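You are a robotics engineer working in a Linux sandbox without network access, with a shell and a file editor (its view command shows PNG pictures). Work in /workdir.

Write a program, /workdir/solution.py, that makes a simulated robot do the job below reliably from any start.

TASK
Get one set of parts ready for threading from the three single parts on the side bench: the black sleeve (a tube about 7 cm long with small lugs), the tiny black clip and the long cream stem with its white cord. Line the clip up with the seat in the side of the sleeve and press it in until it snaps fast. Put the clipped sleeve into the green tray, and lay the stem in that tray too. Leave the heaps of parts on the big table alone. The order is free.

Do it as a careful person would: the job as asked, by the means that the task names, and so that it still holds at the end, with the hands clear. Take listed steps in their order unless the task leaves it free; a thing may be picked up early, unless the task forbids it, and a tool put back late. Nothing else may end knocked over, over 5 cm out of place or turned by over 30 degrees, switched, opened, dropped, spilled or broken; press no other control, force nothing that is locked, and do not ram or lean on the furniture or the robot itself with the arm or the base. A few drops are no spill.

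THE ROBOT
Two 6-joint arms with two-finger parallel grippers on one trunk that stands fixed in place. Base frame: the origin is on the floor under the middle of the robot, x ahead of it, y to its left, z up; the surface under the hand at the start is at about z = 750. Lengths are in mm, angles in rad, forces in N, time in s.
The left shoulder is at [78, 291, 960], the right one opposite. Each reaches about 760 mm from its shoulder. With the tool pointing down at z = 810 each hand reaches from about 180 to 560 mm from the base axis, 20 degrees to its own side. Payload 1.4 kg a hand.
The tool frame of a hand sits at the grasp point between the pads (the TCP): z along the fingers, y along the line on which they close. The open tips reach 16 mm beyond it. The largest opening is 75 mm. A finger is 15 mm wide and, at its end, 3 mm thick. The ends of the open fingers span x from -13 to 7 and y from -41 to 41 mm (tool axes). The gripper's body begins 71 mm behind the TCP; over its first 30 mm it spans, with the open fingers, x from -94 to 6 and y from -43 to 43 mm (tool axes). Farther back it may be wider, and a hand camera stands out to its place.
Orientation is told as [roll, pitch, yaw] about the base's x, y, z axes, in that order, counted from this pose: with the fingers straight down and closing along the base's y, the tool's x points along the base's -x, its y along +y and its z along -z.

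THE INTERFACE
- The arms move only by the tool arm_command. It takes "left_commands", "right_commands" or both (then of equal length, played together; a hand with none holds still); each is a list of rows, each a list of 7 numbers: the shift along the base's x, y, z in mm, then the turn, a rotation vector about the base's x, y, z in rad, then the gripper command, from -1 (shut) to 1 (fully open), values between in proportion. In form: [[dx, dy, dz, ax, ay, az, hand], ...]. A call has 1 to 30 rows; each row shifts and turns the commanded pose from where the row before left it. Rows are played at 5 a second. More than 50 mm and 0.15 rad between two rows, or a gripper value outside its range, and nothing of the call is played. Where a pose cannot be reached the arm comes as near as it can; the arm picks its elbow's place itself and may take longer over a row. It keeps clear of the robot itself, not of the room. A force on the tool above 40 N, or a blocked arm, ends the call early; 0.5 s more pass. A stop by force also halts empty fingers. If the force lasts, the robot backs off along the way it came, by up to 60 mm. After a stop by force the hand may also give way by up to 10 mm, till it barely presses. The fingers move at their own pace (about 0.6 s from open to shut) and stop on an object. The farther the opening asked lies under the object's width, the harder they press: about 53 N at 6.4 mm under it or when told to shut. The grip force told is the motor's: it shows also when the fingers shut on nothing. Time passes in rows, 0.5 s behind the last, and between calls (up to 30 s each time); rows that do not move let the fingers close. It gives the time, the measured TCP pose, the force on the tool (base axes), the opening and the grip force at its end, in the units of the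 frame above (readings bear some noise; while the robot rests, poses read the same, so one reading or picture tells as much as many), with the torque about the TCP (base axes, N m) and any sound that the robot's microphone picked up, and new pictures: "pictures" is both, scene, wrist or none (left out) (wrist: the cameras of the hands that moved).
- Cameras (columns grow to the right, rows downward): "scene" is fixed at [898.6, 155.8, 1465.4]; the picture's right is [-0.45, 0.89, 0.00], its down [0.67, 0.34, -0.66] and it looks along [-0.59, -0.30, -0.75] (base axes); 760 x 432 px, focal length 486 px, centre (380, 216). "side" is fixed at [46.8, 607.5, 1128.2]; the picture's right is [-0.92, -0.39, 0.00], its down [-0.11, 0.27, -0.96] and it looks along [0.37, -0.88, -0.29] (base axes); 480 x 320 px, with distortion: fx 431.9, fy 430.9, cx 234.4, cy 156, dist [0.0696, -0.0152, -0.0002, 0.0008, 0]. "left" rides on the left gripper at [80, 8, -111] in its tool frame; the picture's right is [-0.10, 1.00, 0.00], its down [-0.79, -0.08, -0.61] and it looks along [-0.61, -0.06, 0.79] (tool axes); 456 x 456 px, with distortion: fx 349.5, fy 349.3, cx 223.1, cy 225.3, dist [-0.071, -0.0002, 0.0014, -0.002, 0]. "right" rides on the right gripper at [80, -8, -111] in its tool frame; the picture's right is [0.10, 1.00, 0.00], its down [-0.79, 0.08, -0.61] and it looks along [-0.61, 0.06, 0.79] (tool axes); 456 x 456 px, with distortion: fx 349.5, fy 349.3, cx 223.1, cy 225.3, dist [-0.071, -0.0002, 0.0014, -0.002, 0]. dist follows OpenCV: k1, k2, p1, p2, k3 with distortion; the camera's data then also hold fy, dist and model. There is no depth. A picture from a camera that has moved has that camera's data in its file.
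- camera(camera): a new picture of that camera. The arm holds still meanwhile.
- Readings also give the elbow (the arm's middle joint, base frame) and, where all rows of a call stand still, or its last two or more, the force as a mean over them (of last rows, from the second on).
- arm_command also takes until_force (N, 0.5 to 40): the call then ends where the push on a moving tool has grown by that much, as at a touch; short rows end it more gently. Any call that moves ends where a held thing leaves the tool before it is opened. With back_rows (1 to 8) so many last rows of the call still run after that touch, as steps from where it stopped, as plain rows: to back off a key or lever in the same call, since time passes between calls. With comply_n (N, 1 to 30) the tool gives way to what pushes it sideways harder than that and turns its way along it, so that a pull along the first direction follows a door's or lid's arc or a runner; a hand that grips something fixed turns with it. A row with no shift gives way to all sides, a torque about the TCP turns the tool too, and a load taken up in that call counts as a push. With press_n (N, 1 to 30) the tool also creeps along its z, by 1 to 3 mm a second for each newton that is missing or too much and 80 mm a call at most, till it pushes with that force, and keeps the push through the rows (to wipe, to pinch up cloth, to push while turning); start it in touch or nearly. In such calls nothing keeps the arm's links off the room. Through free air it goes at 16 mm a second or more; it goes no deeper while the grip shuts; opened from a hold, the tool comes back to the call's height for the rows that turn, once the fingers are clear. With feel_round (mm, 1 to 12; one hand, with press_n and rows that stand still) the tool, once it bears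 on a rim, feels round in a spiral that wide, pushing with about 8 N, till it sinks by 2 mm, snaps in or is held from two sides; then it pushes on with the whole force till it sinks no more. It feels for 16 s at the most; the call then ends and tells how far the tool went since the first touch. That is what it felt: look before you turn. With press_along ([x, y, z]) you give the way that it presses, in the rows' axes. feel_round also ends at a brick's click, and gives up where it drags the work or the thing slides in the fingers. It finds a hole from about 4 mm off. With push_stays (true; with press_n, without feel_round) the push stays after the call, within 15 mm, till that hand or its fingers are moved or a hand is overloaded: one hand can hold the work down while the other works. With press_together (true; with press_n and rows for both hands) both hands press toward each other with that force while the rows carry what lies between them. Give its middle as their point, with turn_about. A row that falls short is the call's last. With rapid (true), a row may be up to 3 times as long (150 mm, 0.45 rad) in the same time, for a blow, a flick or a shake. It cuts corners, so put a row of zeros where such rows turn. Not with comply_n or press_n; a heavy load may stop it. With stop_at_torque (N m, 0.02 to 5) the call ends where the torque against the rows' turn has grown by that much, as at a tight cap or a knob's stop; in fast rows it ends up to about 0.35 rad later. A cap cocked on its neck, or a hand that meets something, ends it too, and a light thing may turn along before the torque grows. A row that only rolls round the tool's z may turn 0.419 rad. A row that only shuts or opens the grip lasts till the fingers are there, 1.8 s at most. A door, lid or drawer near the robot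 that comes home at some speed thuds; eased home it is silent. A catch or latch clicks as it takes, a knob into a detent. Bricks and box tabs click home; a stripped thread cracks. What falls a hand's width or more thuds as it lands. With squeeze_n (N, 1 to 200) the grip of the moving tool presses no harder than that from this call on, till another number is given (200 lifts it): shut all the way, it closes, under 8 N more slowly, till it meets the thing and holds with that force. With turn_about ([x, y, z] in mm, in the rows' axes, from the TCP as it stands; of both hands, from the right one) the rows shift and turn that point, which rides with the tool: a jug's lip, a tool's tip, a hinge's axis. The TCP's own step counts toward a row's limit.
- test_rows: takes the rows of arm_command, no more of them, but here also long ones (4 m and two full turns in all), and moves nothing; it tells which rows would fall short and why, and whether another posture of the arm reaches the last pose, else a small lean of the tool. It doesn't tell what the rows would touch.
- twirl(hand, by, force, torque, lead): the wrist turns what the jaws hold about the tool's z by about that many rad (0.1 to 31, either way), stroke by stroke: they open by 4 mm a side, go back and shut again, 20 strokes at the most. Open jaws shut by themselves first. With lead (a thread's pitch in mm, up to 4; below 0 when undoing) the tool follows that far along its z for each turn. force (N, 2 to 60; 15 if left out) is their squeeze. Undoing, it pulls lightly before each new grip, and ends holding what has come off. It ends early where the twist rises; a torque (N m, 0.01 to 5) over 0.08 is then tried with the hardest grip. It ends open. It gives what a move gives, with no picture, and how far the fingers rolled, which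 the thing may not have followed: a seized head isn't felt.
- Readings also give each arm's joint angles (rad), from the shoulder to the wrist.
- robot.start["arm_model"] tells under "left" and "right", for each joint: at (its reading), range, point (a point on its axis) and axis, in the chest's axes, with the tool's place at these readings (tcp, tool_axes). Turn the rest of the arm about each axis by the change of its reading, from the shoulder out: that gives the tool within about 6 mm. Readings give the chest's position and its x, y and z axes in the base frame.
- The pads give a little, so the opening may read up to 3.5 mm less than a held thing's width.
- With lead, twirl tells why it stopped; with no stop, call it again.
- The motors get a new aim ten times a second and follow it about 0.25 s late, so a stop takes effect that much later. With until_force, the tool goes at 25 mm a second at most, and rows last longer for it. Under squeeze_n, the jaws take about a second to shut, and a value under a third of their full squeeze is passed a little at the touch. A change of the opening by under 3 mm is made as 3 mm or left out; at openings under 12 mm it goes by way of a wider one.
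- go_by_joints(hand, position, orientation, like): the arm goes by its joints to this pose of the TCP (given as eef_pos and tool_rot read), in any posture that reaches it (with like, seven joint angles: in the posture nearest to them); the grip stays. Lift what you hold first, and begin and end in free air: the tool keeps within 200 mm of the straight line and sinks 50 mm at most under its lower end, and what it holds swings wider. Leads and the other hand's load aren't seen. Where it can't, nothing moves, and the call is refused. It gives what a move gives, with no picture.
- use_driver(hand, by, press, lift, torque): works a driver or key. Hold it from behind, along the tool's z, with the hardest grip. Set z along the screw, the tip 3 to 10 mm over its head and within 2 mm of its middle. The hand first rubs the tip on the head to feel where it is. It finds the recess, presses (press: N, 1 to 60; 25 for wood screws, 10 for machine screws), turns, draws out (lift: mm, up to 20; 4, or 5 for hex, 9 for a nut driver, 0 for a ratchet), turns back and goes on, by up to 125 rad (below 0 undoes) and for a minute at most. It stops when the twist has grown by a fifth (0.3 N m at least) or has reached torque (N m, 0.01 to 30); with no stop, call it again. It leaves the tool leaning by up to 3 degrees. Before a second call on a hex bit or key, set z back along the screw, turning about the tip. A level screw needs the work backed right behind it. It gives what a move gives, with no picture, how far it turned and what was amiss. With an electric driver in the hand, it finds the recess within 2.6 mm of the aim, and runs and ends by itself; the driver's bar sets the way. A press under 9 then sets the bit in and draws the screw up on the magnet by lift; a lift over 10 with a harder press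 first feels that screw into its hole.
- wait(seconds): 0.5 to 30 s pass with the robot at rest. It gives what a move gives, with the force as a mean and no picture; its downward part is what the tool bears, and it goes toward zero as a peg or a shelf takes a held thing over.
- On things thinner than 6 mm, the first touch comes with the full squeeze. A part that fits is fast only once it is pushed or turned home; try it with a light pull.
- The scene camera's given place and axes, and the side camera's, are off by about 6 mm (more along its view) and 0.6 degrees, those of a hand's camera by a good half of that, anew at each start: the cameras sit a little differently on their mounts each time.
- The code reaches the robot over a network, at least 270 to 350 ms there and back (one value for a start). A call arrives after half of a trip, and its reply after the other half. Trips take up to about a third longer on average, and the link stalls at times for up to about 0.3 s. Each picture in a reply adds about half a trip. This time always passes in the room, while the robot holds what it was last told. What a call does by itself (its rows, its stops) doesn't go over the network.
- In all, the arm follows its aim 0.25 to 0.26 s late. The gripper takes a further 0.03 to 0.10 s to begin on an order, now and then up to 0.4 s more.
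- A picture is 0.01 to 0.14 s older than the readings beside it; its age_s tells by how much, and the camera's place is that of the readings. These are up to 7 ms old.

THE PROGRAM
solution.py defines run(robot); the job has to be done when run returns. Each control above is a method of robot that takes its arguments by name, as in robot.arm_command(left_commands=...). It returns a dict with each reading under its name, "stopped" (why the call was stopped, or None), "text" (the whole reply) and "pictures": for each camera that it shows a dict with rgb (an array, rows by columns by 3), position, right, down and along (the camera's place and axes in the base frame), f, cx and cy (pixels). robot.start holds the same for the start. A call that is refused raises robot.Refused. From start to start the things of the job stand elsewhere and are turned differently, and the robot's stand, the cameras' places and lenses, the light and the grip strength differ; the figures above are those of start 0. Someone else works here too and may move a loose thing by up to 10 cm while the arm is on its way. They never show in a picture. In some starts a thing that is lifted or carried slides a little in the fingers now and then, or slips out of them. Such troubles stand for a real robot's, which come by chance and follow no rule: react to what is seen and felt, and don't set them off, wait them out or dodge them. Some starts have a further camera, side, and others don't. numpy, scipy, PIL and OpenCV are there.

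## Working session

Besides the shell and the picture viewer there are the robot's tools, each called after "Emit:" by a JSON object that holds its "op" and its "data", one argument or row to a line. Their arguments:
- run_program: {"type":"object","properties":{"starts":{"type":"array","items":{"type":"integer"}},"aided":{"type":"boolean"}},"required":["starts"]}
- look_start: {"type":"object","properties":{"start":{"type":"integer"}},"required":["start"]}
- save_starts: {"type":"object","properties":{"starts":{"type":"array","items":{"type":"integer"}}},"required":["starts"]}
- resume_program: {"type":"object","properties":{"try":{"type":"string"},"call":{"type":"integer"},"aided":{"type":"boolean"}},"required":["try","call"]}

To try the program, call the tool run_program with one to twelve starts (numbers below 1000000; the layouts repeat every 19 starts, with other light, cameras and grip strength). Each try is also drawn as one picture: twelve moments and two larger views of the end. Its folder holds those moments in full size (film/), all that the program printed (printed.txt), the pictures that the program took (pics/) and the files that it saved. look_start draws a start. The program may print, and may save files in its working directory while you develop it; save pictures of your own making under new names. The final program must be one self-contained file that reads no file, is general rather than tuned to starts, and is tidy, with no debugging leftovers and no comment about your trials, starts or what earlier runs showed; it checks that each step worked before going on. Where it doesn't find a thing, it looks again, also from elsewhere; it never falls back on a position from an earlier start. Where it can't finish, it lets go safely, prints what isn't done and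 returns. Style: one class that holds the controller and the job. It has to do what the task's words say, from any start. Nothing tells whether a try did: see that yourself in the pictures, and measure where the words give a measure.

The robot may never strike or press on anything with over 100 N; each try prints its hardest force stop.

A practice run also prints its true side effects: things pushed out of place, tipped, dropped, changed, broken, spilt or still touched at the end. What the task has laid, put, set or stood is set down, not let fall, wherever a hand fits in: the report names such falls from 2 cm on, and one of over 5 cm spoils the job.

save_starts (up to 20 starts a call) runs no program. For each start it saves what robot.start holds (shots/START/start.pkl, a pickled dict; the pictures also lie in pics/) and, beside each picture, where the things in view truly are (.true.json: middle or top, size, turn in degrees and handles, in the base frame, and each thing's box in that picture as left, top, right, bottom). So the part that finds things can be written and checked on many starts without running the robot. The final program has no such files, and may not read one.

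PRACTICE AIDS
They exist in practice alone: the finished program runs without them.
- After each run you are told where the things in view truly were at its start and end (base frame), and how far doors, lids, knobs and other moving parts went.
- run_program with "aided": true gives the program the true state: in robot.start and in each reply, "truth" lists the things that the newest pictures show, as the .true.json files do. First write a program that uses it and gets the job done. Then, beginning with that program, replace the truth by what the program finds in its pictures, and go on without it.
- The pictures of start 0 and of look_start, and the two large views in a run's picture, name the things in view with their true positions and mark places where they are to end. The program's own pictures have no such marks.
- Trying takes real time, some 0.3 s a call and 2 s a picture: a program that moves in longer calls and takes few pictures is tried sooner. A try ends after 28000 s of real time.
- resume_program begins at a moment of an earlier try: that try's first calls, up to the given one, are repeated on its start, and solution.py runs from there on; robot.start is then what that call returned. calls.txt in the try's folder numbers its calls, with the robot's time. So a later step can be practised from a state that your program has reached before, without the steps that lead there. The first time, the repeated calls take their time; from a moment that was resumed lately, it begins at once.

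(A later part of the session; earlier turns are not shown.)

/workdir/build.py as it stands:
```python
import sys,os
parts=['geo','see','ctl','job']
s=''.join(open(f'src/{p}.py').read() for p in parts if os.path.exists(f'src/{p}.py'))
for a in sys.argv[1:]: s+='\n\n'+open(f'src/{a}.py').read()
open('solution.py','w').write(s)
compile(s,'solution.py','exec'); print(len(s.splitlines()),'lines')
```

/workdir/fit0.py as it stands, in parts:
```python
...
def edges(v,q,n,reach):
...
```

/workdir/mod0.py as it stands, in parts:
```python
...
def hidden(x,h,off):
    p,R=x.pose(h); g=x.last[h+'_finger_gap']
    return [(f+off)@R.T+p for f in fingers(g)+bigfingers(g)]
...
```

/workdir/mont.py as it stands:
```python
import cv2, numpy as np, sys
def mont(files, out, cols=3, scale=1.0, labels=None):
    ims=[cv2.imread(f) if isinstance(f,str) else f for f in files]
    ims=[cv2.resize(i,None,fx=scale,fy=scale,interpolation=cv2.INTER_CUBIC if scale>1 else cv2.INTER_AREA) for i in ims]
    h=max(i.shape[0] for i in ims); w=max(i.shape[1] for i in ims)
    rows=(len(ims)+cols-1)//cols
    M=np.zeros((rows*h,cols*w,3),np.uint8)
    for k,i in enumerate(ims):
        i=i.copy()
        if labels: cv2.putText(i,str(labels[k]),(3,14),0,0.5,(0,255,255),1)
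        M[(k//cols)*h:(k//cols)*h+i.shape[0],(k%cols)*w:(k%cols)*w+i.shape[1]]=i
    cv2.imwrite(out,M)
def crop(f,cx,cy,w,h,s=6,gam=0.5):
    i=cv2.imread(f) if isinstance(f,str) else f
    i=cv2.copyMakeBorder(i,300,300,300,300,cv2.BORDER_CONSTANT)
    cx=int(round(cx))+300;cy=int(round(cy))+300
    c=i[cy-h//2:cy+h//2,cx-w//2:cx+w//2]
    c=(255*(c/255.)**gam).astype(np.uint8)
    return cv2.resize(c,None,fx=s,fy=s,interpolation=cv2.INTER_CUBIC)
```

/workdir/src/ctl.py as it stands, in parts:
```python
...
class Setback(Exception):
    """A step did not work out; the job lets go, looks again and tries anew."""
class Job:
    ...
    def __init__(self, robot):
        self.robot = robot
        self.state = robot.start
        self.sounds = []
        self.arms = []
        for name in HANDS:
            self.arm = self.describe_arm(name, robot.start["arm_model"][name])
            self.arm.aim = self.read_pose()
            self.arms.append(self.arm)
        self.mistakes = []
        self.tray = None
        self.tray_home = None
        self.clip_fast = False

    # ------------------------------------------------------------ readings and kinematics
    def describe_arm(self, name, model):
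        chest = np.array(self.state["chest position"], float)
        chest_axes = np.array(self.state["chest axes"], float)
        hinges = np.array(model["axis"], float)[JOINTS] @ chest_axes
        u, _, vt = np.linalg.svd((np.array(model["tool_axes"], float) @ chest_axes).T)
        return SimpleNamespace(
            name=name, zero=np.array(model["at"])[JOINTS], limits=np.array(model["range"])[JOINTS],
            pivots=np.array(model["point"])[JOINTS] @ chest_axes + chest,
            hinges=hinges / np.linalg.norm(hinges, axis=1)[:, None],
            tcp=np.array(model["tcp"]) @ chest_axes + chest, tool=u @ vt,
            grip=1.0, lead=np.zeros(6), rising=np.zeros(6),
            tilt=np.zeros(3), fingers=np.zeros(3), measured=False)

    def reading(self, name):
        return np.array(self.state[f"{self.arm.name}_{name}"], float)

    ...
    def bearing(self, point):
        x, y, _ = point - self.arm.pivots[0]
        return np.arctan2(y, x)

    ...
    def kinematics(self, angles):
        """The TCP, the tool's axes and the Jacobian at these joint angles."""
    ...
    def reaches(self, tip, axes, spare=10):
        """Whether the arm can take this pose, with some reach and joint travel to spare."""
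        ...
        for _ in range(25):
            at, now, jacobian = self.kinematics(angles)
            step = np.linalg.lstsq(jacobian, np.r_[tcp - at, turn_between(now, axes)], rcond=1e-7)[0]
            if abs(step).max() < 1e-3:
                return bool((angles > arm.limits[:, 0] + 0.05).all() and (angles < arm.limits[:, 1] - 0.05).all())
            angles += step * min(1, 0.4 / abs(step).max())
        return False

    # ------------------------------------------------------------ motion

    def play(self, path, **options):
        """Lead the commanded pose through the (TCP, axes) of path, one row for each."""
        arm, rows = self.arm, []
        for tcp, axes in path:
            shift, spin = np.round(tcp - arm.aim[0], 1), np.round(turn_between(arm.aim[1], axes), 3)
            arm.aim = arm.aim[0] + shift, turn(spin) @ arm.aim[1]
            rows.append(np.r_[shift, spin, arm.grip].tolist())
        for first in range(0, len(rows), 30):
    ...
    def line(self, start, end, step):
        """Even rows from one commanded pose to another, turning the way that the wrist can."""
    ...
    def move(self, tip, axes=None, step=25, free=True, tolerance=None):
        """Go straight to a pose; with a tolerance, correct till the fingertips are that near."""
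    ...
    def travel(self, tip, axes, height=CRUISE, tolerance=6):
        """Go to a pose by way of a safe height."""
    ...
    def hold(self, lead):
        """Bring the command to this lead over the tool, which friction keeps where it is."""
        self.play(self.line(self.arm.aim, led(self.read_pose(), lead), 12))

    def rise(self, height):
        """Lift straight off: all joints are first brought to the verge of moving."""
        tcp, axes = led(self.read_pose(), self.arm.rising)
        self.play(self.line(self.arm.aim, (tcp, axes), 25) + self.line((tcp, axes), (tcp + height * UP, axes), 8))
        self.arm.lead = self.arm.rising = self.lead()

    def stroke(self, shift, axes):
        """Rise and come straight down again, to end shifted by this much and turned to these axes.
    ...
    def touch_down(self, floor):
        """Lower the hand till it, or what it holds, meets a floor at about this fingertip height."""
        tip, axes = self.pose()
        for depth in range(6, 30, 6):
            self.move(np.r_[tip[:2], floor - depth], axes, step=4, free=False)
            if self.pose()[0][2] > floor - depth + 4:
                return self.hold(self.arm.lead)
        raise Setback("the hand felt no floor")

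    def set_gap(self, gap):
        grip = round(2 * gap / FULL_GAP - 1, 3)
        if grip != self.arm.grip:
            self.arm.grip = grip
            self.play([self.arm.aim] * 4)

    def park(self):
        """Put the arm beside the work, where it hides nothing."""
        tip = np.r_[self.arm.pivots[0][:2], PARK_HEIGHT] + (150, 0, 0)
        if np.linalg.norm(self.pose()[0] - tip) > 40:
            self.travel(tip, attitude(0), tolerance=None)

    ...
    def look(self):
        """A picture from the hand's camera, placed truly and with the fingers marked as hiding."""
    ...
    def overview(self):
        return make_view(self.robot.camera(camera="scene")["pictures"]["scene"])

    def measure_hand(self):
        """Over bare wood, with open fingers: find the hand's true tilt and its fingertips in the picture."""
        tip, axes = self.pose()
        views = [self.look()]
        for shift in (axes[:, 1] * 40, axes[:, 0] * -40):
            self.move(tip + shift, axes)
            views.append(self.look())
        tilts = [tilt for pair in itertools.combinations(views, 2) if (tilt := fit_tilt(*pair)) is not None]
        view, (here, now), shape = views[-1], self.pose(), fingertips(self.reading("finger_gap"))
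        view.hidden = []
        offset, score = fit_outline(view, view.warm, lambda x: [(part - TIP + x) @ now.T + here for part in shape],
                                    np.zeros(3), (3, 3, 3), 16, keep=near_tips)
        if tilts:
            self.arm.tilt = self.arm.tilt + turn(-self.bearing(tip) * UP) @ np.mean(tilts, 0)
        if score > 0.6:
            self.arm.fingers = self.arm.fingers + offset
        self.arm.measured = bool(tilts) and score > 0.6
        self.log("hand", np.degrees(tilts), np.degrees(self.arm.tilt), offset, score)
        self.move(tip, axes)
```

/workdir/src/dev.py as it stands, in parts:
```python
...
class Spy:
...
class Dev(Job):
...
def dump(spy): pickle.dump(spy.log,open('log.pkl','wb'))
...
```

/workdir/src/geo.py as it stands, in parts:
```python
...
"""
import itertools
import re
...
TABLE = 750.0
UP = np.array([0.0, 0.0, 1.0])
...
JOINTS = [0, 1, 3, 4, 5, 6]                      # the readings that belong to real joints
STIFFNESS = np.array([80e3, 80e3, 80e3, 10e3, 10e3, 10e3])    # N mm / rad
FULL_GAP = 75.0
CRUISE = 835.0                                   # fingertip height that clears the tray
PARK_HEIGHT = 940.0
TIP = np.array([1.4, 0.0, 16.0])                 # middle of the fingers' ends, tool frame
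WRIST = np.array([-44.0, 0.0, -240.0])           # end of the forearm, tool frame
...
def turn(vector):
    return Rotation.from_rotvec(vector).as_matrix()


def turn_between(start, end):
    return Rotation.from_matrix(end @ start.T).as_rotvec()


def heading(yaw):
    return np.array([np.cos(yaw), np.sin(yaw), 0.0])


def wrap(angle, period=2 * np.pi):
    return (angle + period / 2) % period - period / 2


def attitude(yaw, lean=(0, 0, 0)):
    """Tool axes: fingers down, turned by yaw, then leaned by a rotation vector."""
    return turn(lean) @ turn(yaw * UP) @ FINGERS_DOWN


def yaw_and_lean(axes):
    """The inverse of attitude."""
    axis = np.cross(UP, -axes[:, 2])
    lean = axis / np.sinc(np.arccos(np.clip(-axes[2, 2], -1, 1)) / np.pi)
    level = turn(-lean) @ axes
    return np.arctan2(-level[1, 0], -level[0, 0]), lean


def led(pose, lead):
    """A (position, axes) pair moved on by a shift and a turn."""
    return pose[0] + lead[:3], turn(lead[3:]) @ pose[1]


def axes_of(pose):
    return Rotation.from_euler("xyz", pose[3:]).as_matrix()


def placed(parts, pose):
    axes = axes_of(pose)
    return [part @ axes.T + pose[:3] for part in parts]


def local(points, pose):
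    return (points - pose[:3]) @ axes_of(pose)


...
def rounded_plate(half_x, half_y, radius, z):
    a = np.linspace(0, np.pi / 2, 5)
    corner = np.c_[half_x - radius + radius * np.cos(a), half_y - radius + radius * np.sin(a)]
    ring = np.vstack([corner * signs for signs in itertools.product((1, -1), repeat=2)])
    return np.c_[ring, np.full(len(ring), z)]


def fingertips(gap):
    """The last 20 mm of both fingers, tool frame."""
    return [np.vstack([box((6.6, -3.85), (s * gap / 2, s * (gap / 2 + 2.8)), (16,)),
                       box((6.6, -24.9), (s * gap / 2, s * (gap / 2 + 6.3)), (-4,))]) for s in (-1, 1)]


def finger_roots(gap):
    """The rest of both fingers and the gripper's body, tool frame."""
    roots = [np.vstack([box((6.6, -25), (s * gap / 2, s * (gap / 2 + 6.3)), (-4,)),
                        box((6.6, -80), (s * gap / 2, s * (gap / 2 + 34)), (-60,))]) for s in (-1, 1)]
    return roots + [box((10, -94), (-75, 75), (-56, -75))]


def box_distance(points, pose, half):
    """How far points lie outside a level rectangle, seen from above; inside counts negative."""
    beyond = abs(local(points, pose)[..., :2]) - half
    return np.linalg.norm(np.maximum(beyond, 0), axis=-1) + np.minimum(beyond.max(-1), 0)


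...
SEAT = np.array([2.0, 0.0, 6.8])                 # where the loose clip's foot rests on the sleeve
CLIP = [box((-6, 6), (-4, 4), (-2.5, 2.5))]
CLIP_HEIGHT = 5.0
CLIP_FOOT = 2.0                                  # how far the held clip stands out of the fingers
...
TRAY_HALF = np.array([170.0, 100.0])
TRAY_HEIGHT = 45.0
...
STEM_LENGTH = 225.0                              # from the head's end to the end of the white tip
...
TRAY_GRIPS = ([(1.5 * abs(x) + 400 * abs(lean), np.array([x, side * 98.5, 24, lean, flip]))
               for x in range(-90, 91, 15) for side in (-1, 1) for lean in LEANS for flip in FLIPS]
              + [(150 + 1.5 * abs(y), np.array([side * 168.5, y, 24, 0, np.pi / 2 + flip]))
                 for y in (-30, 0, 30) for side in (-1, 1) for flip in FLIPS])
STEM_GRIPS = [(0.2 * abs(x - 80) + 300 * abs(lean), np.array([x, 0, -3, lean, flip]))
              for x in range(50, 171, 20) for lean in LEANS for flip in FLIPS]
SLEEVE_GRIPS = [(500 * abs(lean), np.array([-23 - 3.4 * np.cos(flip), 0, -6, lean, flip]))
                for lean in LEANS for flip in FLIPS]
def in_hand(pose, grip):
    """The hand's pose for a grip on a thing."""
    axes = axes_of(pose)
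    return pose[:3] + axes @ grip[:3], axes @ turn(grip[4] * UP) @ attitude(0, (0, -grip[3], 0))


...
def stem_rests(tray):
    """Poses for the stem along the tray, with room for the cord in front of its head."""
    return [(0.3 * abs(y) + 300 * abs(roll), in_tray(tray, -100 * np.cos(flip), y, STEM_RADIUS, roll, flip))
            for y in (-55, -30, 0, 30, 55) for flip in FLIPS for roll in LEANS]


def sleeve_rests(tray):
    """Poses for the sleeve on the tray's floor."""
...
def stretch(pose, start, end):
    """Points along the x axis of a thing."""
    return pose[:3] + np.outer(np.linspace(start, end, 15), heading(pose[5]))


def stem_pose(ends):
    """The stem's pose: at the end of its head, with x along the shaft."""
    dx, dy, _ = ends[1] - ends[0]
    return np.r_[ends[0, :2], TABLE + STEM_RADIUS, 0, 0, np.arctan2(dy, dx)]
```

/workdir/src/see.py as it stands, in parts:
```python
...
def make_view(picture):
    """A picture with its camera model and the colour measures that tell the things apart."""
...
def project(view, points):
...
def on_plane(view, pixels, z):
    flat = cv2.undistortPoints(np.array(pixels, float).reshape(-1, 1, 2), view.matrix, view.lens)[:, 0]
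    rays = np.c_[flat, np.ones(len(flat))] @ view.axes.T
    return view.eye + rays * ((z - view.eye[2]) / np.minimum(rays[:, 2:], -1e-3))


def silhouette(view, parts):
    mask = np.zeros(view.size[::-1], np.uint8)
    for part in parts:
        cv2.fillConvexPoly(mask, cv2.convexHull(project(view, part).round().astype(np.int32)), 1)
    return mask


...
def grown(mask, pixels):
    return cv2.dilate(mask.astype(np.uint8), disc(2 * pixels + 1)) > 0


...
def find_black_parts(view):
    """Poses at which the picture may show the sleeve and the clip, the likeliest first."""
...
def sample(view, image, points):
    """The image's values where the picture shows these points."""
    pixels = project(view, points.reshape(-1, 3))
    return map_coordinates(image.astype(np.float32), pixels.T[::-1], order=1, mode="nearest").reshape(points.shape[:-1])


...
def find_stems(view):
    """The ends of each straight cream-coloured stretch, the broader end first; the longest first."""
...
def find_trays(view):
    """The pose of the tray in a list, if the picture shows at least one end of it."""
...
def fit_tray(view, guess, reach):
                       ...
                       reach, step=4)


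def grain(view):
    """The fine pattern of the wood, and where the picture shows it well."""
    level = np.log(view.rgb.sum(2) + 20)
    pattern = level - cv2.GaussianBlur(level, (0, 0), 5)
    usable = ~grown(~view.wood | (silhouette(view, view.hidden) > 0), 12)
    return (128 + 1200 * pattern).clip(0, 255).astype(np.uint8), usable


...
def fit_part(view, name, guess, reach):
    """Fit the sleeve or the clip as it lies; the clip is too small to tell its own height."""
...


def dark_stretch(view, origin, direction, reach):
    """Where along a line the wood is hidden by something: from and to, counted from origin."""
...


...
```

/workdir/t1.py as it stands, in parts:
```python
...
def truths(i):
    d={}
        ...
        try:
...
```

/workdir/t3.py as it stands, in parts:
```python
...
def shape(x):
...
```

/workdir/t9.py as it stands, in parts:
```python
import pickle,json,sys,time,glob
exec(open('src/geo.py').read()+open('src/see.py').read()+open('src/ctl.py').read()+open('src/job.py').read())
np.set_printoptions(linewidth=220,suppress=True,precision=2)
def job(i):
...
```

```bash
cd /workdir && python3 - <<'E'
s=open('src/see.py').read()
s=s.replace('''def grain(view):''','''def tray_contents(view, tray):
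    """The names of the things that the picture shows inside the tray."""
    opening = silhouette(view, placed([rounded_plate(*(TRAY_HALF - 4), 16, TRAY_HEIGHT)], tray)) > 0
    opening &= silhouette(view, view.hidden) == 0
    if not (opening & view.green).any():
        return set()
    red, green, _ = (view.rgb / np.median(view.rgb[opening & view.green], 0)).transpose(2, 0, 1)
    names = set()
    for name, mask, least in (("sleeve", green < 0.5, 40), ("stem", red > 1.5, 120)):
        count, labels = cv2.connectedComponents(grown(mask & opening & ~view.green, 1).astype(np.uint8))
        for k in range(1, count):
            points = on_plane(view, np.argwhere(labels == k)[:, ::-1], TABLE)
            if np.linalg.norm(np.ptp(points, axis=0)) > least:
                names.add(name)
    return names


def grain(view):''')
open('src/see.py','w').write(s)

c=open('src/ctl.py').read()
c=c.replace('''        self.tray = None
        self.tray_home = None
        self.clip_fast = False
''','''        self.view = None
        self.tray = None
        self.tray_home = None
        self.clip_in_seat = False
''')
c=c.replace("tilt=np.zeros(3), fingers=np.zeros(3), measured=False)","tilt=np.zeros(3), fingers=np.zeros(3), measured_at=None, taken_at=None)")
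c=c.replace('''        for shift in (axes[:, 1] * 40, axes[:, 0] * -40):
            self.move(tip + shift, axes)
''','''        for way in (axes[:, 1], axes[:, 0]):
            self.move(tip - way * np.copysign(40, way @ heading(self.bearing(tip))), axes)
''')
c=c.replace("        self.arm.measured = bool(tilts) and score > 0.6\n","        if tilts and score > 0.6:\n            self.arm.measured_at = tip\n")
c=c.replace('''        for depth in range(6, 30, 6):''','''        for depth in range(6, 40, 6):''')
c=c.replace('''    # ------------------------------------------------------------ motion
''','''    def leaned(self, tip, axes):
        """These axes, leaned outward as far as it takes to reach a place in free air."""
        for lean in np.arange(0, 0.8, 0.1):
            leaning = turn(lean * heading(self.bearing(tip) - np.pi / 2)) @ axes
            if self.reaches(tip, leaning, 20):
                return leaning
        return axes

    # ------------------------------------------------------------ motion
''')
open('src/ctl.py','w').write(c)
E
cat > src/job.py <<'E'

    def log(self, *a, **k):
        pass

    def outlooks(self):
        """Pictures of the bench: first the scene camera's, then the hands' from above."""
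        for self.arm in self.arms:
            self.park()
        yield self.overview()
        for self.arm in self.arms:
            inward = -np.sign(self.arm.pivots[0][1])
            for swing in (1.0, 0.5, 0.0):
                tip = np.r_[self.arm.pivots[0][:2], PARK_HEIGHT] + 340 * heading(inward * swing)
                self.travel(tip, attitude(inward * swing), tolerance=None)
                self.set_gap(FULL_GAP)
                yield self.look()
            self.park()

    def search(self, name, find):
        """The first thing that find gives within reach, but for places that proved wrong before."""
        for self.view in self.outlooks():
            for found in find(self.view):
                place = found.ravel()[:2]
                distance = min(np.linalg.norm(place - arm.pivots[0][:2]) for arm in self.arms)
                doubted = not self.view.hidden and any(np.linalg.norm(place - wrong) < 15
                                                       for thing, wrong in self.mistakes if thing == name)
                if distance < 750 and place[0] > 190 and not doubted:
                    self.log("search", name, found)
                    return found
        self.mistakes.clear()
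        raise Setback(f"the {name} is nowhere to be seen")

    def search_part(self, name):
        return self.search(name, lambda view: find_black_parts(view)[name])

    def recognise(self, view, name, expected):
        """The pose of the sleeve or the clip in a hand's picture, or None."""
        guesses = sorted(find_black_parts(view)[name], key=lambda pose: np.linalg.norm(pose[:2] - expected[:2]))
        turns, reach = ((0, np.pi), 16) if name == "sleeve" else (np.arange(4) * np.pi / 4, 5)
        for guess in guesses[:3] + [expected]:
            pose, score = max((fit_part(view, name, guess + (0, 0, 0, 0, 0, angle), reach) for angle in turns),
                              key=lambda fit: fit[1])
            self.log("recognise", name, pose=pose, score=score, view=view)
            if score > 1 and np.linalg.norm(pose[:2] - expected[:2]) < 150:
                return pose
        return None

    def track(self, view, name, pose):
        """Fit a thing anew that was seen close by a moment ago."""
        for reach in (8, 16):
            fitted, score = fit_part(view, name, pose, reach)
            self.log("track", name, pose=fitted, score=score, view=view)
            if score > 1:
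                return fitted
        raise Setback(f"the {name} has gone from its place")

    def hover(self, place, axes):
        """With open fingers, get a picture of a place from above; the hand is measured on the way."""
        above = np.r_[place[:2], CRUISE] - 15 * axes[:, 0]
        for _ in range(12):
            if not self.reaches(above, axes, 20):
                above -= 10 * heading(self.bearing(above))
        self.travel(above, axes)
        self.set_gap(FULL_GAP)
        if self.arm.measured_at is None or np.linalg.norm(above - self.arm.measured_at) > 160:
            self.measure_hand()
        return self.look()

    def locate(self, name, guess):
        """Go and look where the sleeve or the clip is thought to lie; gives its pose as the hand sees it."""
        axes = self.grip_for(guess)[1]
        if axes is None or name == "clip":
            axes = attitude(self.bearing(guess[:3]))
        pose = self.recognise(self.hover(guess, axes), name, guess)
        if pose is None:
            self.mistakes.append((name, guess[:2]))
            raise Setback(f"the {name} is not where it seemed to be")
        return pose

    # ------------------------------------------------------------ choosing poses

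    def clears_tray(self, tip, axes, gap):
        """Whether the hand in this pose stays off the tray's walls."""
        for part in fingertips(gap) + finger_roots(gap):
            corners = (part - TIP) @ axes.T + tip
            points = np.linspace(corners[:, None], corners[None], 7).reshape(-1, 3)
            distance = box_distance(points[points[:, 2] < TABLE + TRAY_HEIGHT + 10], self.tray, TRAY_HALF)
            if not ((distance > 8).all() or (distance < -16).all()):
                return False
        return True

    def strain(self, tip, axes):
        """A cost for how far the arm has to stretch and twist to take a pose."""
        twist = abs(wrap(np.arctan2(-axes[1, 0], -axes[0, 0]) - self.bearing(tip)))
        stretched = np.linalg.norm(tip + axes @ (WRIST - TIP) - self.arm.pivots[1])
        return max(stretched, 300) + 4 * max(stretched - 470, 0) + 30 * twist + 2000 * max(twist - 1.8, 0)

    def grip_for(self, pose):
        """The cost and the axes of the arm's best upright pose along the sleeve or the clip."""
        options = [(self.strain(pose[:3], axes) + 300 * (not self.clears_tray(pose[:3], axes, 25)), axes)
                   for axes in (attitude(pose[5]), attitude(pose[5] + np.pi))
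                   if self.reaches(pose[:3], axes) and self.reaches(pose[:3] + 35 * UP, axes)]
        return min(options, key=lambda option: option[0], default=(np.inf, None))

    def plan_carry(self, pose, grips, rests, gap=None):
        """The cost of the arm's best way to take a thing to one of the rests, then that grip and that rest.

        With a gap, the fingers have to stay off the tray's walls when they are that far open.
        """
        def best(options, count):
            rated = [(cost + self.strain(*in_hand(at, grip)), grip, at) for cost, grip, at in options]
            for cost, grip, at in sorted(rated, key=lambda option: option[0])[:count]:
                tip, axes = in_hand(at, grip)
                if ((gap is None or self.clears_tray(tip, axes, gap))
                        and self.reaches(tip, axes) and self.reaches(tip + 55 * UP, axes)):
                    yield cost, grip, at

        plans = []
        for cost, grip, _ in best([(cost, grip, pose) for cost, grip in grips], 60):
            plans += itertools.islice(best([(cost + more, grip, rest) for more, rest in rests], 25), 1)
        cost, grip, rest = min(plans, key=lambda plan: plan[0], default=(np.inf, None, None))
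        return cost, (grip, rest)

    def choose_arm(self, plan):
        """Take the arm whose plan costs least, park the other, and give that plan without its cost."""
        plans = [plan() for self.arm in self.arms]
        best = int(np.argmin([cost for cost, _ in plans]))
        if np.isinf(plans[best][0]):
            raise Setback("neither arm can reach")
        self.arm = self.arms[1 - best]
        self.park()
        self.arm = self.arms[best]
        return plans[best][1]

    def along(self, pose):
        """Upright axes along a thing, turned as little as possible from the present ones."""
        yaw = yaw_and_lean(self.pose()[1])[0]
        return attitude(yaw + wrap(pose[5] - yaw, np.pi))

    # ------------------------------------------------------------ taking and setting down

    def holds(self):
        return self.arm.grip == -1 and self.reading("finger_gap") > 1.8

    def clasp(self, name, least, most):
        """Shut the fingers and check that they hold something of the right width."""
        self.arm.taken_at = self.pose()
        self.set_gap(0)
        self.log("clasp", name, self.reading("finger_gap"), self.arm.taken_at[0])
        if not least < self.reading("finger_gap") < most:
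            raise Setback(f"the fingers missed the {name}")

    def set_down(self, tip, axes, gap):
        """Lower what the hand holds till it rests, let go and lift the hand clear."""
        self.move(tip + 14 * UP, axes, step=8, tolerance=5)
        if not self.holds():
            raise Setback("the fingers have lost their load")
        self.touch_down(tip[2])
        self.set_gap(gap)
        self.rise(25)
        self.move(np.r_[tip[:2], CRUISE - 20], axes)

    def let_go(self):
        """After a setback: put back what the hand holds, or else just open it, and lift it clear."""
        def put_back():
            tip, axes = self.arm.taken_at
            self.travel(tip + 14 * UP, axes, max(tip[2] + 25, min(self.pose()[0][2], CRUISE)))
            self.set_down(tip, axes, 30)

        def put_down():
            self.touch_down(min(self.pose()[0][2], TABLE + 30))

        def withdraw():
            self.set_gap(max(self.reading("finger_gap"), 30))
            self.move(self.pose()[0] + 45 * UP)

        for step in (put_back, put_down, withdraw):
            if step is withdraw or self.holds():
                with contextlib.suppress(Setback, self.robot.Refused):
                    step()

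    # ------------------------------------------------------------ tray and stem

    def carry_tray(self, goals):
        """Lift the tray by its wall and set it down at the best of the goals."""
        grip, goal = self.choose_arm(lambda: self.plan_carry(self.tray, TRAY_GRIPS, goals))
        seen, score = fit_tray(self.hover(*in_hand(self.tray, grip)), self.tray, 40)
        self.log("tray", grip, seen - self.tray, score, goal - self.tray)
        if score < 0.3 or np.linalg.norm(seen[:2] - self.tray[:2]) > 40:
            raise Setback("the tray is not where it seemed to be")
        seen[2] = TABLE
        tip, axes = in_hand(seen, grip)
        self.set_gap(45)
        self.move(tip + 35 * UP, axes, step=12, tolerance=4)
        self.move(tip, axes, step=10, tolerance=4)
        self.clasp("tray", 1.8, 9)
        if self.tray_home is None:
            self.tray_home = self.tray
        self.move(tip + 22 * UP, axes, step=6, tolerance=5)
        tip, axes = in_hand(seen + goal - self.tray, grip)
        self.move(tip + 22 * UP, axes, step=10)
        self.set_down(tip, axes, 45)

    def places_aside(self, stem):
        """Places on bare wood, with their costs, where the tray is clear of these points."""
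        floor = np.array(list(itertools.product(range(-175, 176, 5), range(-105, 106, 5), [0])), float)
        places = []
        for angle in np.arange(16) * np.pi / 8:
            for distance in range(20, 220, 10):
                goal = self.tray + np.r_[distance * heading(self.tray[5] + angle), 0, 0, 0]
                if box_distance(stem, goal, TRAY_HALF).min() > 28:
                    points = placed([floor], goal)[0]
                    points = points[box_distance(points, self.tray, TRAY_HALF) > 12]
                    bare = sample(self.view, self.view.wood | self.view.green, points)
                    places.append((distance + 2 * (1 - bare).sum(), goal))
                    break
        return places

    def stow_stem(self):
        """Lay the stem in the tray; if the tray stands on it, that is set aside first."""
        ends = self.search("stem", find_stems)
        stem = stem_pose(ends)
        whole = stretch(stem, 0, STEM_LENGTH)
        if box_distance(stretch(stem, np.linalg.norm(ends[1] - ends[0]) - 200, STEM_LENGTH), self.tray, TRAY_HALF).min() < 12:
            return self.carry_tray(self.places_aside(whole))
        for _ in range(3):
            grip, rest = self.choose_arm(lambda: self.plan_carry(stem, STEM_GRIPS, stem_rests(self.tray), 34))
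            self.log("stem plan", grip, rest)
            axes = attitude(stem[5] + grip[4])
            view = self.hover(max(stretch(stem, 5, 195), key=lambda point: point @ axes[:, 0]), axes)
            expected, stem = stem, self.stem_near(view, stem, 170)
            if np.linalg.norm(stem[:2] - expected[:2]) < 35 and abs(wrap(stem[5] - expected[5])) < 0.25:
                break
        else:
            raise Setback("the stem does not stay in its place")
        self.take_stem(stem, grip)
        self.lay_stem(rest, grip)

    def stem_near(self, view, expected, least):
        """The pose of a stretch of the stem in a hand's picture, at least this long."""
        for ends in find_stems(view):
            apart = np.linalg.norm(stretch(expected, 0, STEM_LENGTH) - ends.mean(0), axis=1).min()
            self.log("stem", ends, apart)
            if np.linalg.norm(ends[1] - ends[0]) > least and apart < 120:
                return stem_pose(ends)
        self.mistakes.append(("stem", expected[:2]))
        raise Setback("the stem is not where it seemed to be")

    def take_stem(self, stem, grip):
        tip, axes = in_hand(stem, grip)
        self.set_gap(34)
        self.travel(tip + 30 * UP, axes, CRUISE - 20)
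        seen = self.stem_near(self.look(), stem, 50)
        aside, askew = local(tip, seen)[1], wrap(seen[5] - stem[5], np.pi)
        if abs(aside) > 25 or abs(askew) > 0.25:
            raise Setback("the stem has gone from its place")
        tip, axes = tip - aside * axes_of(seen)[:, 1], turn(askew * UP) @ axes
        self.move(tip + 14 * UP, axes, step=8, tolerance=5)
        self.touch_down(TABLE)
        self.hold((self.arm.lead + self.arm.rising) / 2)
        self.clasp("stem", 3.5, 13)

    def lay_stem(self, rest, grip):
        """Lift the stem high and bring it down head first, so that the cord trails into the tray."""
        tip, axes = self.pose()
        end, turned = in_hand(rest, grip)
        self.rise(25)
        self.move(tip + 55 * UP, axes)
        for place, level in ((tip + 170 * UP, axes), (end + 190 * heading(rest[5]) + 190 * UP, turned),
                             (end + 60 * heading(rest[5]) + 110 * UP, turned)):
            self.move(place, self.leaned(place, level), step=20)
        self.move(end + 55 * UP, turned, step=15, tolerance=8)
        self.set_down(end, turned, 26)

    def return_tray(self):
        yaw = self.tray[5] + wrap(self.tray_home[5] - self.tray[5], np.pi)
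        self.carry_tray([(0, np.r_[self.tray_home[:5], yaw])])

    # ------------------------------------------------------------ clip and sleeve

    def come_over(self, name, pose, height, travel_height=CRUISE):
        """Bring the fingertips over the sleeve or the clip and along it; gives its pose from there."""
        for _ in range(3):
            axes = self.grip_for(pose)[1]
            if axes is None:
                raise Setback(f"the {name} is out of reach")
            self.travel(pose[:3] + height * UP - 8 * axes[:, 0], axes, travel_height)
            expected, pose = pose, self.recognise(self.look(), name, pose)
            if pose is None:
                break
            if np.linalg.norm(pose[:2] - expected[:2]) < 20 and abs(wrap(pose[5] - expected[5], np.pi)) < 0.3:
                return pose
        raise Setback(f"the {name} has gone from its place")

    def pick_clip(self, clip):
        """Grip the clip a little above its foot; gives the foot's place in the tool's axes."""
        clip = self.come_over("clip", clip, 32)
        self.set_gap(20)
        self.move(clip[:3] + 9 * UP, self.along(clip), step=6)
        view = self.look()
        clip = self.track(view, "clip", clip)
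        upright = self.along(clip)
        self.stroke(clip[:3] + 5 * UP - self.pose()[0], upright)
        self.arm.lead = self.lead()
        self.touch_down(TABLE)
        table = self.pose()[0][2]
        self.log("table", table)
        clip[:3] = on_plane(view, project(view, clip[:3]), table + CLIP_HEIGHT / 2)[0]
        shift = (CLIP_FOOT + 0.5) * UP
        for _ in range(10):
            self.stroke(shift, upright)
            clip = self.track(self.look(), "clip", clip)
            tip, axes = self.pose()
            error = tip - np.r_[clip[:2], table + CLIP_FOOT]
            self.log("pick", error @ axes * (1, 1, -1), np.degrees(turn_between(axes, self.along(clip))))
            if (abs(error @ axes) < (1.8, 2.5, 0.6)).all():
                break
            shift = -0.7 * error
        else:
            raise Setback("the fingers would not settle at the clip")
        self.hold(0.7 * self.lead() + 0.3 * self.arm.rising)
        self.clasp("clip", 5, 8.5)
        foot = max(self.pose()[0][2] - table, 0)
        self.rise(25)
        return self.clip_in_hand(foot)

    def clip_in_hand(self, foot):
        """Measure the held clip in the slit between the fingers, with wood behind it."""
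        view, (tip, axes), gap = self.look(), self.pose(), self.reading("finger_gap")
        far, near = dark_stretch(view, tip + (foot - CLIP_HEIGHT) * axes[:, 2], axes[:, 0], 14)
        self.log("in hand", far, near, foot, gap)
        if not (5 < gap < 8.5 and 7 < near - far < 16):
            raise Setback("the clip is not rightly in the fingers")
        return np.array([far + 6, 0, foot])

    def line_up(self, sleeve, foot, tolerance):
        """Set the clip's foot, at this place in the tool's axes, onto the seat; gives the sleeve's pose."""
        def error_now():
            tip, axes = self.pose()
            return tip + axes @ foot - sleeve[:3] - axes_of(sleeve) @ SEAT

        shift, height, touching = 9 * UP - error_now(), 5.5, False
        for count in range(16):
            self.stroke(shift, self.along(sleeve))
            view, (tip, axes) = self.look(), self.pose()
            view.hidden.append((CLIP[0] + foot - (0, 0, CLIP_HEIGHT / 2)) @ axes.T + tip)
            sleeve = self.track(view, "sleeve", sleeve)
            error = raw = error_now()
            if touching:
                ray = tip - view.eye
                error = error - ray * (error[2] - 0.4) / ray[2]
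            aligned = (abs(error @ axes)[:2] < tolerance).all()
            self.log("seat", touching, error @ turn(sleeve[5] * UP), raw[2], np.degrees(turn_between(axes, self.along(sleeve))), self.reading("force")[2], np.sign(-axes[:,0]@heading(sleeve[5])))
            if touching and aligned:
                return sleeve
            if touching:
                shift = -0.6 * error * (1, 1, 0)
                continue
            self.arm.lead = self.lead()
            shift = (height * UP - error) * (0.7 if count else 1)
            if aligned and abs(error[2] - height) < 2.5:
                shift[2], touching = -1.5 - error[2], True
        raise Setback("the hand would not line up with the seat")

    def press(self):
        """Press straight down, harder and harder, till a snap is heard; then ease off."""
        start, tip, heard = self.arm.aim, self.pose()[0], len(self.sounds)
        for force in range(6, 28, 3):
            jacobian = self.kinematics(self.reading("joint angles")[JOINTS])[2]
            lead = jacobian @ (jacobian.T @ np.r_[-force * UP, 0, 0, 0] / STIFFNESS)
            self.play(self.line(self.arm.aim, led(start, lead), 4))
            way = self.pose()[0] - tip
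            self.log("push", force, way, self.reading("force"))
            if len(self.sounds) > heard or np.linalg.norm(way[:2]) > 3 or way[2] < -7:
                break
        self.play(self.line(self.arm.aim, start, 6))
        self.rise(25)

    def clip_is_fast(self):
        """Whether the last thing heard of the clip was that it snapped in, not that it popped out."""
        return re.findall("snap|pop", " ".join(self.sounds))[-1:] == ["snap"]

    def snap_clip(self):
        sleeve, clip = self.search_part("sleeve"), self.search_part("clip")
        self.choose_arm(lambda: (max(self.grip_for(sleeve)[0], self.grip_for(clip)[0]), None))
        sleeve, clip = self.locate("sleeve", sleeve), self.locate("clip", clip)
        foot = self.pick_clip(clip)
        sleeve = self.line_up(self.come_over("sleeve", sleeve, 32, TABLE + 35), foot, (1.0, 1.0))
        self.hold((self.arm.lead + self.arm.rising) / 2)
        self.set_gap(25)
        self.rise(12)
        self.set_gap(0)
        self.log("after", "open")
        self.line_up(sleeve, np.array([0, 0, CLIP_HEIGHT]), (1.5, 0.9))
        self.press()
        self.look()
        self.log("after", "press")
        if not self.clip_is_fast():
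            raise Setback("the clip did not snap")

    def stow_sleeve(self):
        """Take the sleeve by its thick end and put it on a free spot of the tray's floor."""
        rests = [(cost + 600 * (1 - sample(self.view, self.view.green, spot).mean()), rest)
                 for cost, rest in sleeve_rests(self.tray)
                 for spot in [np.array([stretch(rest + (0, 0, 0, 0, 0, angle), -45, 45) for angle in (-0.5, 0, 0.5)])]]
        sleeve = self.search_part("sleeve")
        self.choose_arm(lambda: (self.plan_carry(sleeve, SLEEVE_GRIPS, rests, 34)[0], None))
        sleeve = self.locate("sleeve", sleeve)
        grip, rest = self.plan_carry(sleeve, SLEEVE_GRIPS, rests, 34)[1]
        if grip is None:
            raise Setback("the sleeve is out of reach")
        self.log("sleeve plan", grip, rest)
        tip, axes = in_hand(sleeve, grip)
        self.set_gap(40)
        self.travel(tip + 35 * UP, axes)
        tip, axes = in_hand(self.track(self.look(), "sleeve", sleeve) * (1, 1, 1, 0, 0, 1), grip)
        self.move(tip + 18 * UP, axes, step=8, tolerance=3)
        self.move(tip + 4 * UP, axes, step=5)
        self.touch_down(TABLE)
        self.hold((self.arm.lead + self.arm.rising) / 2)
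        self.clasp("sleeve", 11, 24)
        self.rise(25)
        tip, axes = in_hand(rest, grip)
        self.travel(tip + 55 * UP, axes, tip[2] + 60)
        self.set_down(tip, axes, 32)

    # ------------------------------------------------------------ the job

    def left_to_do(self):
        """Look at the tray and list the steps that are not done, each with what it would bring about."""
        self.tray = self.search("tray", find_trays)
        self.tray[2] = TABLE
        inside, home = tray_contents(self.view, self.tray), self.tray if self.tray_home is None else self.tray_home
        steps = {self.stow_stem: "stem" not in inside and "the stem is not in the tray",
                 self.return_tray: np.linalg.norm(self.tray[:2] - home[:2]) > 25 and "the tray is not back in its place",
                 self.snap_clip: not self.clip_is_fast() and "the clip is not fast in the sleeve",
                 self.stow_sleeve: "sleeve" not in inside and "the sleeve is not in the tray"}
        return {step: lack for step, lack in steps.items() if lack}

    def work(self):
        tries, left = collections.Counter(), {None: "the tray was not found"}
        for _ in range(30):
            try:
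                left = self.left_to_do()
                self.log("left", *left.values())
                steps = [step for step in left if tries[step] < 6
                         and (step != self.stow_sleeve or self.clip_is_fast())]
                if not steps:
                    break
                tries[steps[0]] += 1
                steps[0]()
            except (Setback, self.robot.Refused) as setback:
                print(f"Setback: {setback}.")
                self.let_go()
        print("Not done: " + "; ".join(left.values()) + "." if left else "Done.")
E
sed -i 's/^import itertools$/import collections\nimport contextlib\nimport itertools/' src/geo.py
cat > src/x6.py <<'E'
def run(robot):
    spy=Spy(robot); j=Dev(spy)
    try: j.work()
    except Exception: traceback.print_exc()
    dump(spy)
E
cat > t11.py <<'E'
from t9 import *
from t1 import truths
for i in map(int,sys.argv[1:]):
    j=job(i); j.park=lambda:None; T=truths(i); j.view=make_view(j.state['pictures']['scene']); j.tray=find_trays(j.view)[0]; j.tray[2]=TABLE
    print(i,'contents',tray_contents(j.view,j.tray))
    y=np.radians(T['stem']['yaw']); stem=np.r_[np.array(T['stem']['centre'])-101*heading(y),0,0,y]
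    t=time.time(); goals=j.places_aside(stretch(stem,0,225)); home=j.tray
    print('  ',[(int(c),(g-home)[:2].astype(int).tolist()) for c,g in sorted(goals,key=lambda x:x[0])[:4]])
    grip,goal=j.choose_arm(lambda:j.plan_carry(j.tray,TRAY_GRIPS,goals)); print('   tray',j.arm.name,grip,(goal-home)[:2],f'{time.time()-t:.1f}s'); t=time.time()
    j.tray=goal
    try:
        grip,rest=j.choose_arm(lambda:j.plan_carry(stem,STEM_GRIPS,stem_rests(j.tray),34)); print('   stem',j.arm.name,grip,local(rest[:3],j.tray),rest[3:],f'{time.time()-t:.1f}s')
    except Setback as e: print('   stem',e)
    j.tray=home; t=time.time()
    P=lambda n:np.r_[T[n]['centre'],0,0,np.radians(T[n]['yaw'])]
    print('   snap',[(int(min(j.grip_for(P('sleeve'))[0],9999)),int(min(j.grip_for(P('clip'))[0],9999))) for j.arm in j.arms])
    try:
        rests=sleeve_rests(j.tray)
        grip,rest=j.choose_arm(lambda:j.plan_carry(P('sleeve'),SLEEVE_GRIPS,rests,34)); print('   sleeve',j.arm.name,grip,local(rest[:3],j.tray),rest[3:],len(rests),f'{time.time()-t:.1f}s')
    except Setback as e: print('   sleeve',e)
E
python3 build.py dev x6 && python3 t11.py 0 7 8 9
```

```text
1230 lines
0 contents set()
   [(123, [2, -99]), (130, [129, 3]), (138, [40, -91]), (140, [127, 57])]
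   tray right [ 0. 98. 24.  0.  0.] [-110. -116.] 0.4s
   stem right [110.   0.  -3.   0.   0.] [-100.   30.    6.] [0. 0. 2.] 0.2s
   snap [(443, 394), (392, 507)]
   sleeve right [-26.   0.  -6.   0.   0.] [-78.  40.  11.] [0. 0. 2.] 1360 1.1s
7 contents set()
   [(112, [102, -39]), (130, [-3, 129]), (156, [-56, 127]), (162, [116, -110])]
   tray left [-168.    0.   24.    0.    5.] [-57. 128.] 0.6s
   stem left [170.   0.  -3.   0.   3.] [100.   0.   6.] [0. 0. 3.] 0.8s
   snap [(477, 9999), (447, 406)]
   sleeve left [-26.   0.  -6.   0.   0.] [-104.   20.   11.] [0. 0. 5.] 1360 0.9s
8 contents set()
   [(99, [2, -79]), (107, [65, -61]), (109, [32, -72]), (125, [119, 3])]
   tray right [-15.  98.  24.   0.   0.] [  2. -80.] 0.4s
   stem right [50.  0. -3.  0.  0.] [-100.   30.    6.] [-0.  0.  2.] 0.5s
   snap [(384, 338), (9999, 9999)]
   sleeve neither arm can reach
9 contents set()
   [(112, [2, -99]), (119, [40, -91]), (143, [129, 3]), (147, [87, -82])]
   tray right [ 0. 98. 24.  0.  3.] [-110. -116.] 0.4s
   stem right [110.   0.  -3.   0.   0.] [-100.   30.    6.] [0. 0. 2.] 0.2s
   snap [(521, 428), (355, 462)]
   sleeve right [-20.   0.  -6.   0.   3.] [-26.  40.  11.] [0. 0. 2.] 1360 0.8s
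```

```bash
cd /workdir && python3 -c "
from mont import *
mont(['runs/032_start7/pics/003_scene.png','runs/032_start7/pics/030_scene.png'],'v/a.png',1,1.1)
"
```

```text
(no output)
```

View /workdir/v/a.png

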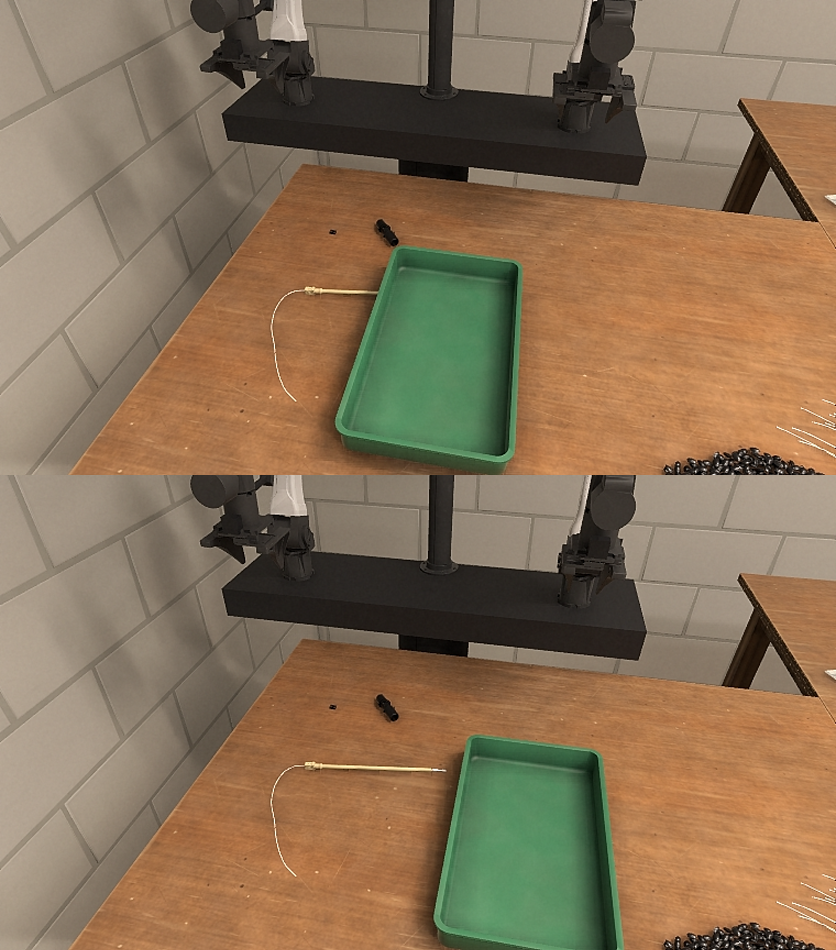

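```bash
cd /workdir && python3 - <<'E'
s=open('src/see.py').read()
s=s.replace('''    """The image's values where the picture shows these points."""
    pixels = project(view, points.reshape(-1, 3))
    return map_coordinates(image.astype(np.float32), pixels.T[::-1], order=1, mode="nearest").reshape(points.shape[:-1])''','''    """The image's values where the picture shows these points; zero beyond its edges."""
    pixels = project(view, points.reshape(-1, 3))
    return map_coordinates(image, pixels.T[::-1], float, order=1).reshape(points.shape[:-1])''')
open('src/see.py','w').write(s)
j=open('src/job.py').read()
a=j.index("        def best(options, count):"); b=j.index("        cost, grip, rest = min(plans")
j=j[:a]+'''        def feasible(options):
            rated = [(cost, self.strain(*in_hand(at, grip)), grip, at) for cost, grip, at in options]
            for cost, strain, grip, at in sorted(rated, key=lambda option: option[0] + option[1]):
                tip, axes = in_hand(at, grip)
                if (strain < 800 and (gap is None or self.clears_tray(tip, axes, gap))
                        and self.reaches(tip + 55 * UP, axes) and self.reaches(tip, axes)):
                    yield cost + strain, grip, at

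        plans = []
        for cost, grip, _ in itertools.islice(feasible((cost, grip, pose) for cost, grip in grips), 40):
            plans += itertools.islice(feasible((cost + more, grip, rest) for more, rest in rests), 1)
'''+j[b:]
j=j.replace("places.append((distance + 2 * (1 - bare).sum(), goal))","places.append((3 * distance + 4 * (1 - bare).sum(), goal))")
open('src/job.py','w').write(j)
E
python3 build.py dev x6 && python3 t11.py 0 1 2 4 5 6 7 8 9 11 12 15 16 17 18
```

```text
1230 lines
0 contents set()
   [(347, [2, -99]), (377, [40, -91]), (456, [-39, -102]), (581, [-109, -116])]
   tray right [ 0. 98. 24.  0.  0.] [   3. -100.] 0.2s
   stem right [50.  0. -3.  0.  0.] [-100.   30.    6.] [0. 0. 2.] 0.1s
   snap [(443, 394), (392, 507)]
   sleeve right [-26.   0.  -6.   0.   0.] [-78.  40.  11.] [0. 0. 2.] 1360 1.3s
1 contents set()
   [(373, [-35, -93]), (532, [-95, -102]), (702, [3, -89]), (2040, [37, -81])]
   tray right [ 0. 98. 24.  0.  0.] [-35. -94.] 0.2s
   stem right [50.  0. -3.  0.  0.] [-100.   30.    6.] [0. 0. 2.] 0.0s
   snap [(400, 358), (415, 474)]
   sleeve right [-26.   0.  -6.   0.   0.] [-104.   20.   11.] [0. 0. 6.] 1360 1.5s
2 contents set()
   [(566, [-88, -94]), (953, [-31, -84]), (1252, [2, -79]), (2104, [33, -72])]
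   tray right [ 0. 98. 24.  0.  0.] [-89. -95.] 0.3s
   stem right [150.   0.  -3.   0.   0.] [100.  30.   6.] [0. 0. 5.] 0.1s
   snap [(430, 325), (9999, 554)]
   sleeve left [-26.   0.  -6.   0.   0.] [104.  20.  11.] [-0.  0.  6.] 1360 0.7s
4 contents set()
   [(295, [1, -89]), (523, [-40, -102]), (524, [-111, -115]), (1753, [39, -91])]
   tray right [ 0. 98. 24.  0.  0.] [  2. -90.] 0.2s
   stem right [50.  0. -3.  0.  0.] [-100.   30.    6.] [-0.  0.  2.] 0.1s
   snap [(447, 364), (9999, 9999)]
   sleeve left [-26.   0.  -6.   0.   0.] [104.  20.  11.] [-0.  0.  6.] 1360 0.7s
5 contents set()
   [(303, [3, -89]), (318, [37, -81]), (559, [-34, -93]), (562, [80, -74])]
   tray right [ 0. 98. 24.  0.  0.] [  3. -90.] 0.2s
   stem right [50.  0. -3.  0.  0.] [-100.   30.    6.] [0. 0. 2.] 0.1s
   snap [(419, 372), (9999, 471)]
   sleeve left [-26.   0.  -6.   0.   0.] [104.  20.  11.] [-0.  0.  6.] 1360 0.7s
6 contents set()
   [(376, [43, -89]), (411, [5, -99]), (549, [-35, -103]), (591, [-99, -112])]
   tray right [ 0. 98. 24.  0.  0.] [   6. -100.] 0.2s
   stem right [50.  0. -3.  0.  0.] [-100.   30.    6.] [0. 0. 2.] 0.1s
   snap [(444, 358), (358, 471)]
   sleeve right [-26.   0.  -6.   0.   0.] [-104.   20.   11.] [0. 0. 6.] 1360 1.1s
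7 contents set()
   [(453, [-56, 127]), (584, [-130, 123]), (954, [-3, 129]), (2780, [50, 130])]
   tray left [-168.    0.   24.    0.    5.] [-57. 128.] 0.1s
   stem left [170.   0.  -3.   0.   3.] [100.   0.   6.] [0. 0. 3.] 0.1s
   snap [(477, 9999), (447, 406)]
   sleeve left [-26.   0.  -6.   0.   0.] [-104.   20.   11.] [0. 0. 5.] 1360 1.0s
8 contents set()
   [(279, [2, -79]), (298, [32, -72]), (304, [65, -61]), (370, [119, 3])]
   tray right [-15.  98.  24.   0.   0.] [  2. -80.] 0.2s
   stem right [50.  0. -3.  0.  0.] [-100.   30.    6.] [-0.  0.  2.] 0.1s
   snap [(384, 338), (9999, 9999)]
   sleeve neither arm can reach
9 contents set()
   [(1376, [123, 130]), (2425, [-109, -116]), (2751, [127, 57]), (3046, [-39, -102])]
   tray right [ 0. 98. 24.  0.  3.] [-110. -116.] 0.2s
   stem right [110.   0.  -3.   0.   0.] [-100.   30.    6.] [0. 0. 2.] 0.1s
   snap [(521, 428), (355, 462)]
   sleeve right [-20.   0.  -6.   0.   3.] [-26.  40.  11.] [0. 0. 2.] 1360 1.0s
11 contents set()
   [(451, [-53, 118]), (574, [-123, 116]), (636, [-3, 119]), (2238, [46, 121])]
   tray left [-168.    0.   24.    0.    5.] [-53. 119.] 0.1s
   stem left [170.   0.  -3.   0.   3.] [100.  -0.   6.] [0. 0. 3.] 0.1s
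   snap [(489, 9999), (463, 406)]
   sleeve left [-26.   0.  -6.   0.   0.] [-104.   20.   11.] [0. 0. 5.] 1360 1.2s
12 contents set()
   [(551, [-103, -108]), (1280, [-39, -102]), (1630, [2, -89]), (3811, [40, -91])]
   tray right [-45.  98.  24.   0.   0.] [-103. -109.] 0.2s
   stem neither arm can reach
   snap [(429, 338), (9999, 9999)]
   sleeve left [-26.   0.  -6.   0.   0.] [104.  20.  11.] [-0.  0.  6.] 1360 0.6s
15 contents set()
   [(386, [2, -99]), (414, [-43, -111]), (638, [-117, -122]), (734, [40, -91])]
   tray right [ 0. 98. 24.  0.  0.] [ -44. -112.] 0.2s
   stem neither arm can reach
   snap [(464, 325), (9999, 559)]
   sleeve neither arm can reach
16 contents set()
   [(454, [-49, 109]), (498, [-109, 102]), (902, [94, -89]), (982, [-3, 109])]
   tray left [-168.    0.   24.    0.    5.] [-109.  103.] 0.1s
   stem left [170.   0.  -3.   0.   3.] [100.  -0.   6.] [0. 0. 3.] 0.1s
   snap [(468, 9999), (468, 406)]
   sleeve left [-26.   0.  -6.   0.   0.] [-78.  40.  11.] [0. 0. 0.] 1360 0.8s
17 contents set()
   [(518, [-2, 119]), (576, [-52, 118]), (675, [-123, 117]), (798, [89, 94])]
   tray left [-168.    0.   24.    0.    5.] [ -3. 120.] 0.2s
   stem left [170.   0.  -3.   0.   3.] [100.   0.   6.] [0. 0. 3.] 0.1s
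   snap [(522, 9999), (365, 406)]
   sleeve left [-26.   0.  -6.   0.   0.] [-104.   20.   11.] [0. 0. 1.] 1360 1.5s
18 contents set()
   [(365, [41, -91]), (373, [3, -99]), (430, [-38, -102]), (626, [87, -81])]
   tray right [ 0. 98. 24.  0.  0.] [   3. -100.] 0.2s
   stem right [50.  0. -3.  0.  0.] [-100.   30.    6.] [0. 0. 2.] 0.1s
   snap [(467, 371), (9999, 472)]
   sleeve right [-20.   0.  -6.   0.   3.] [-104.   20.   11.] [0. 0. 3.] 1360 1.0s
```

```bash
cd /workdir && cat > t12.py <<'E'
from t9 import *
from mont import mont
ims=[]
for i in map(int,sys.argv[1:]):
    j=job(i); v=make_view(j.state['pictures']['scene']); tray=find_trays(v)[0]; tray[2]=TABLE
    im=v.rgb[:,:,::-1].astype(np.uint8).copy(); bad=~(v.wood|v.green); im[bad]=im[bad]//2+np.uint8([127,0,0])
    g=tray+np.r_[0,-95,0,0,0,0]
    cv2.polylines(im,[cv2.convexHull(project(v,placed([rounded_plate(170,100,16,0)],g)[0]).astype(np.int32))],True,(0,255,255))
    ims.append(im)
mont(ims,'v/a.png',2,0.75,sys.argv[1:])
E
python3 t12.py 1 2 9 12
```

```text
(no output)
```

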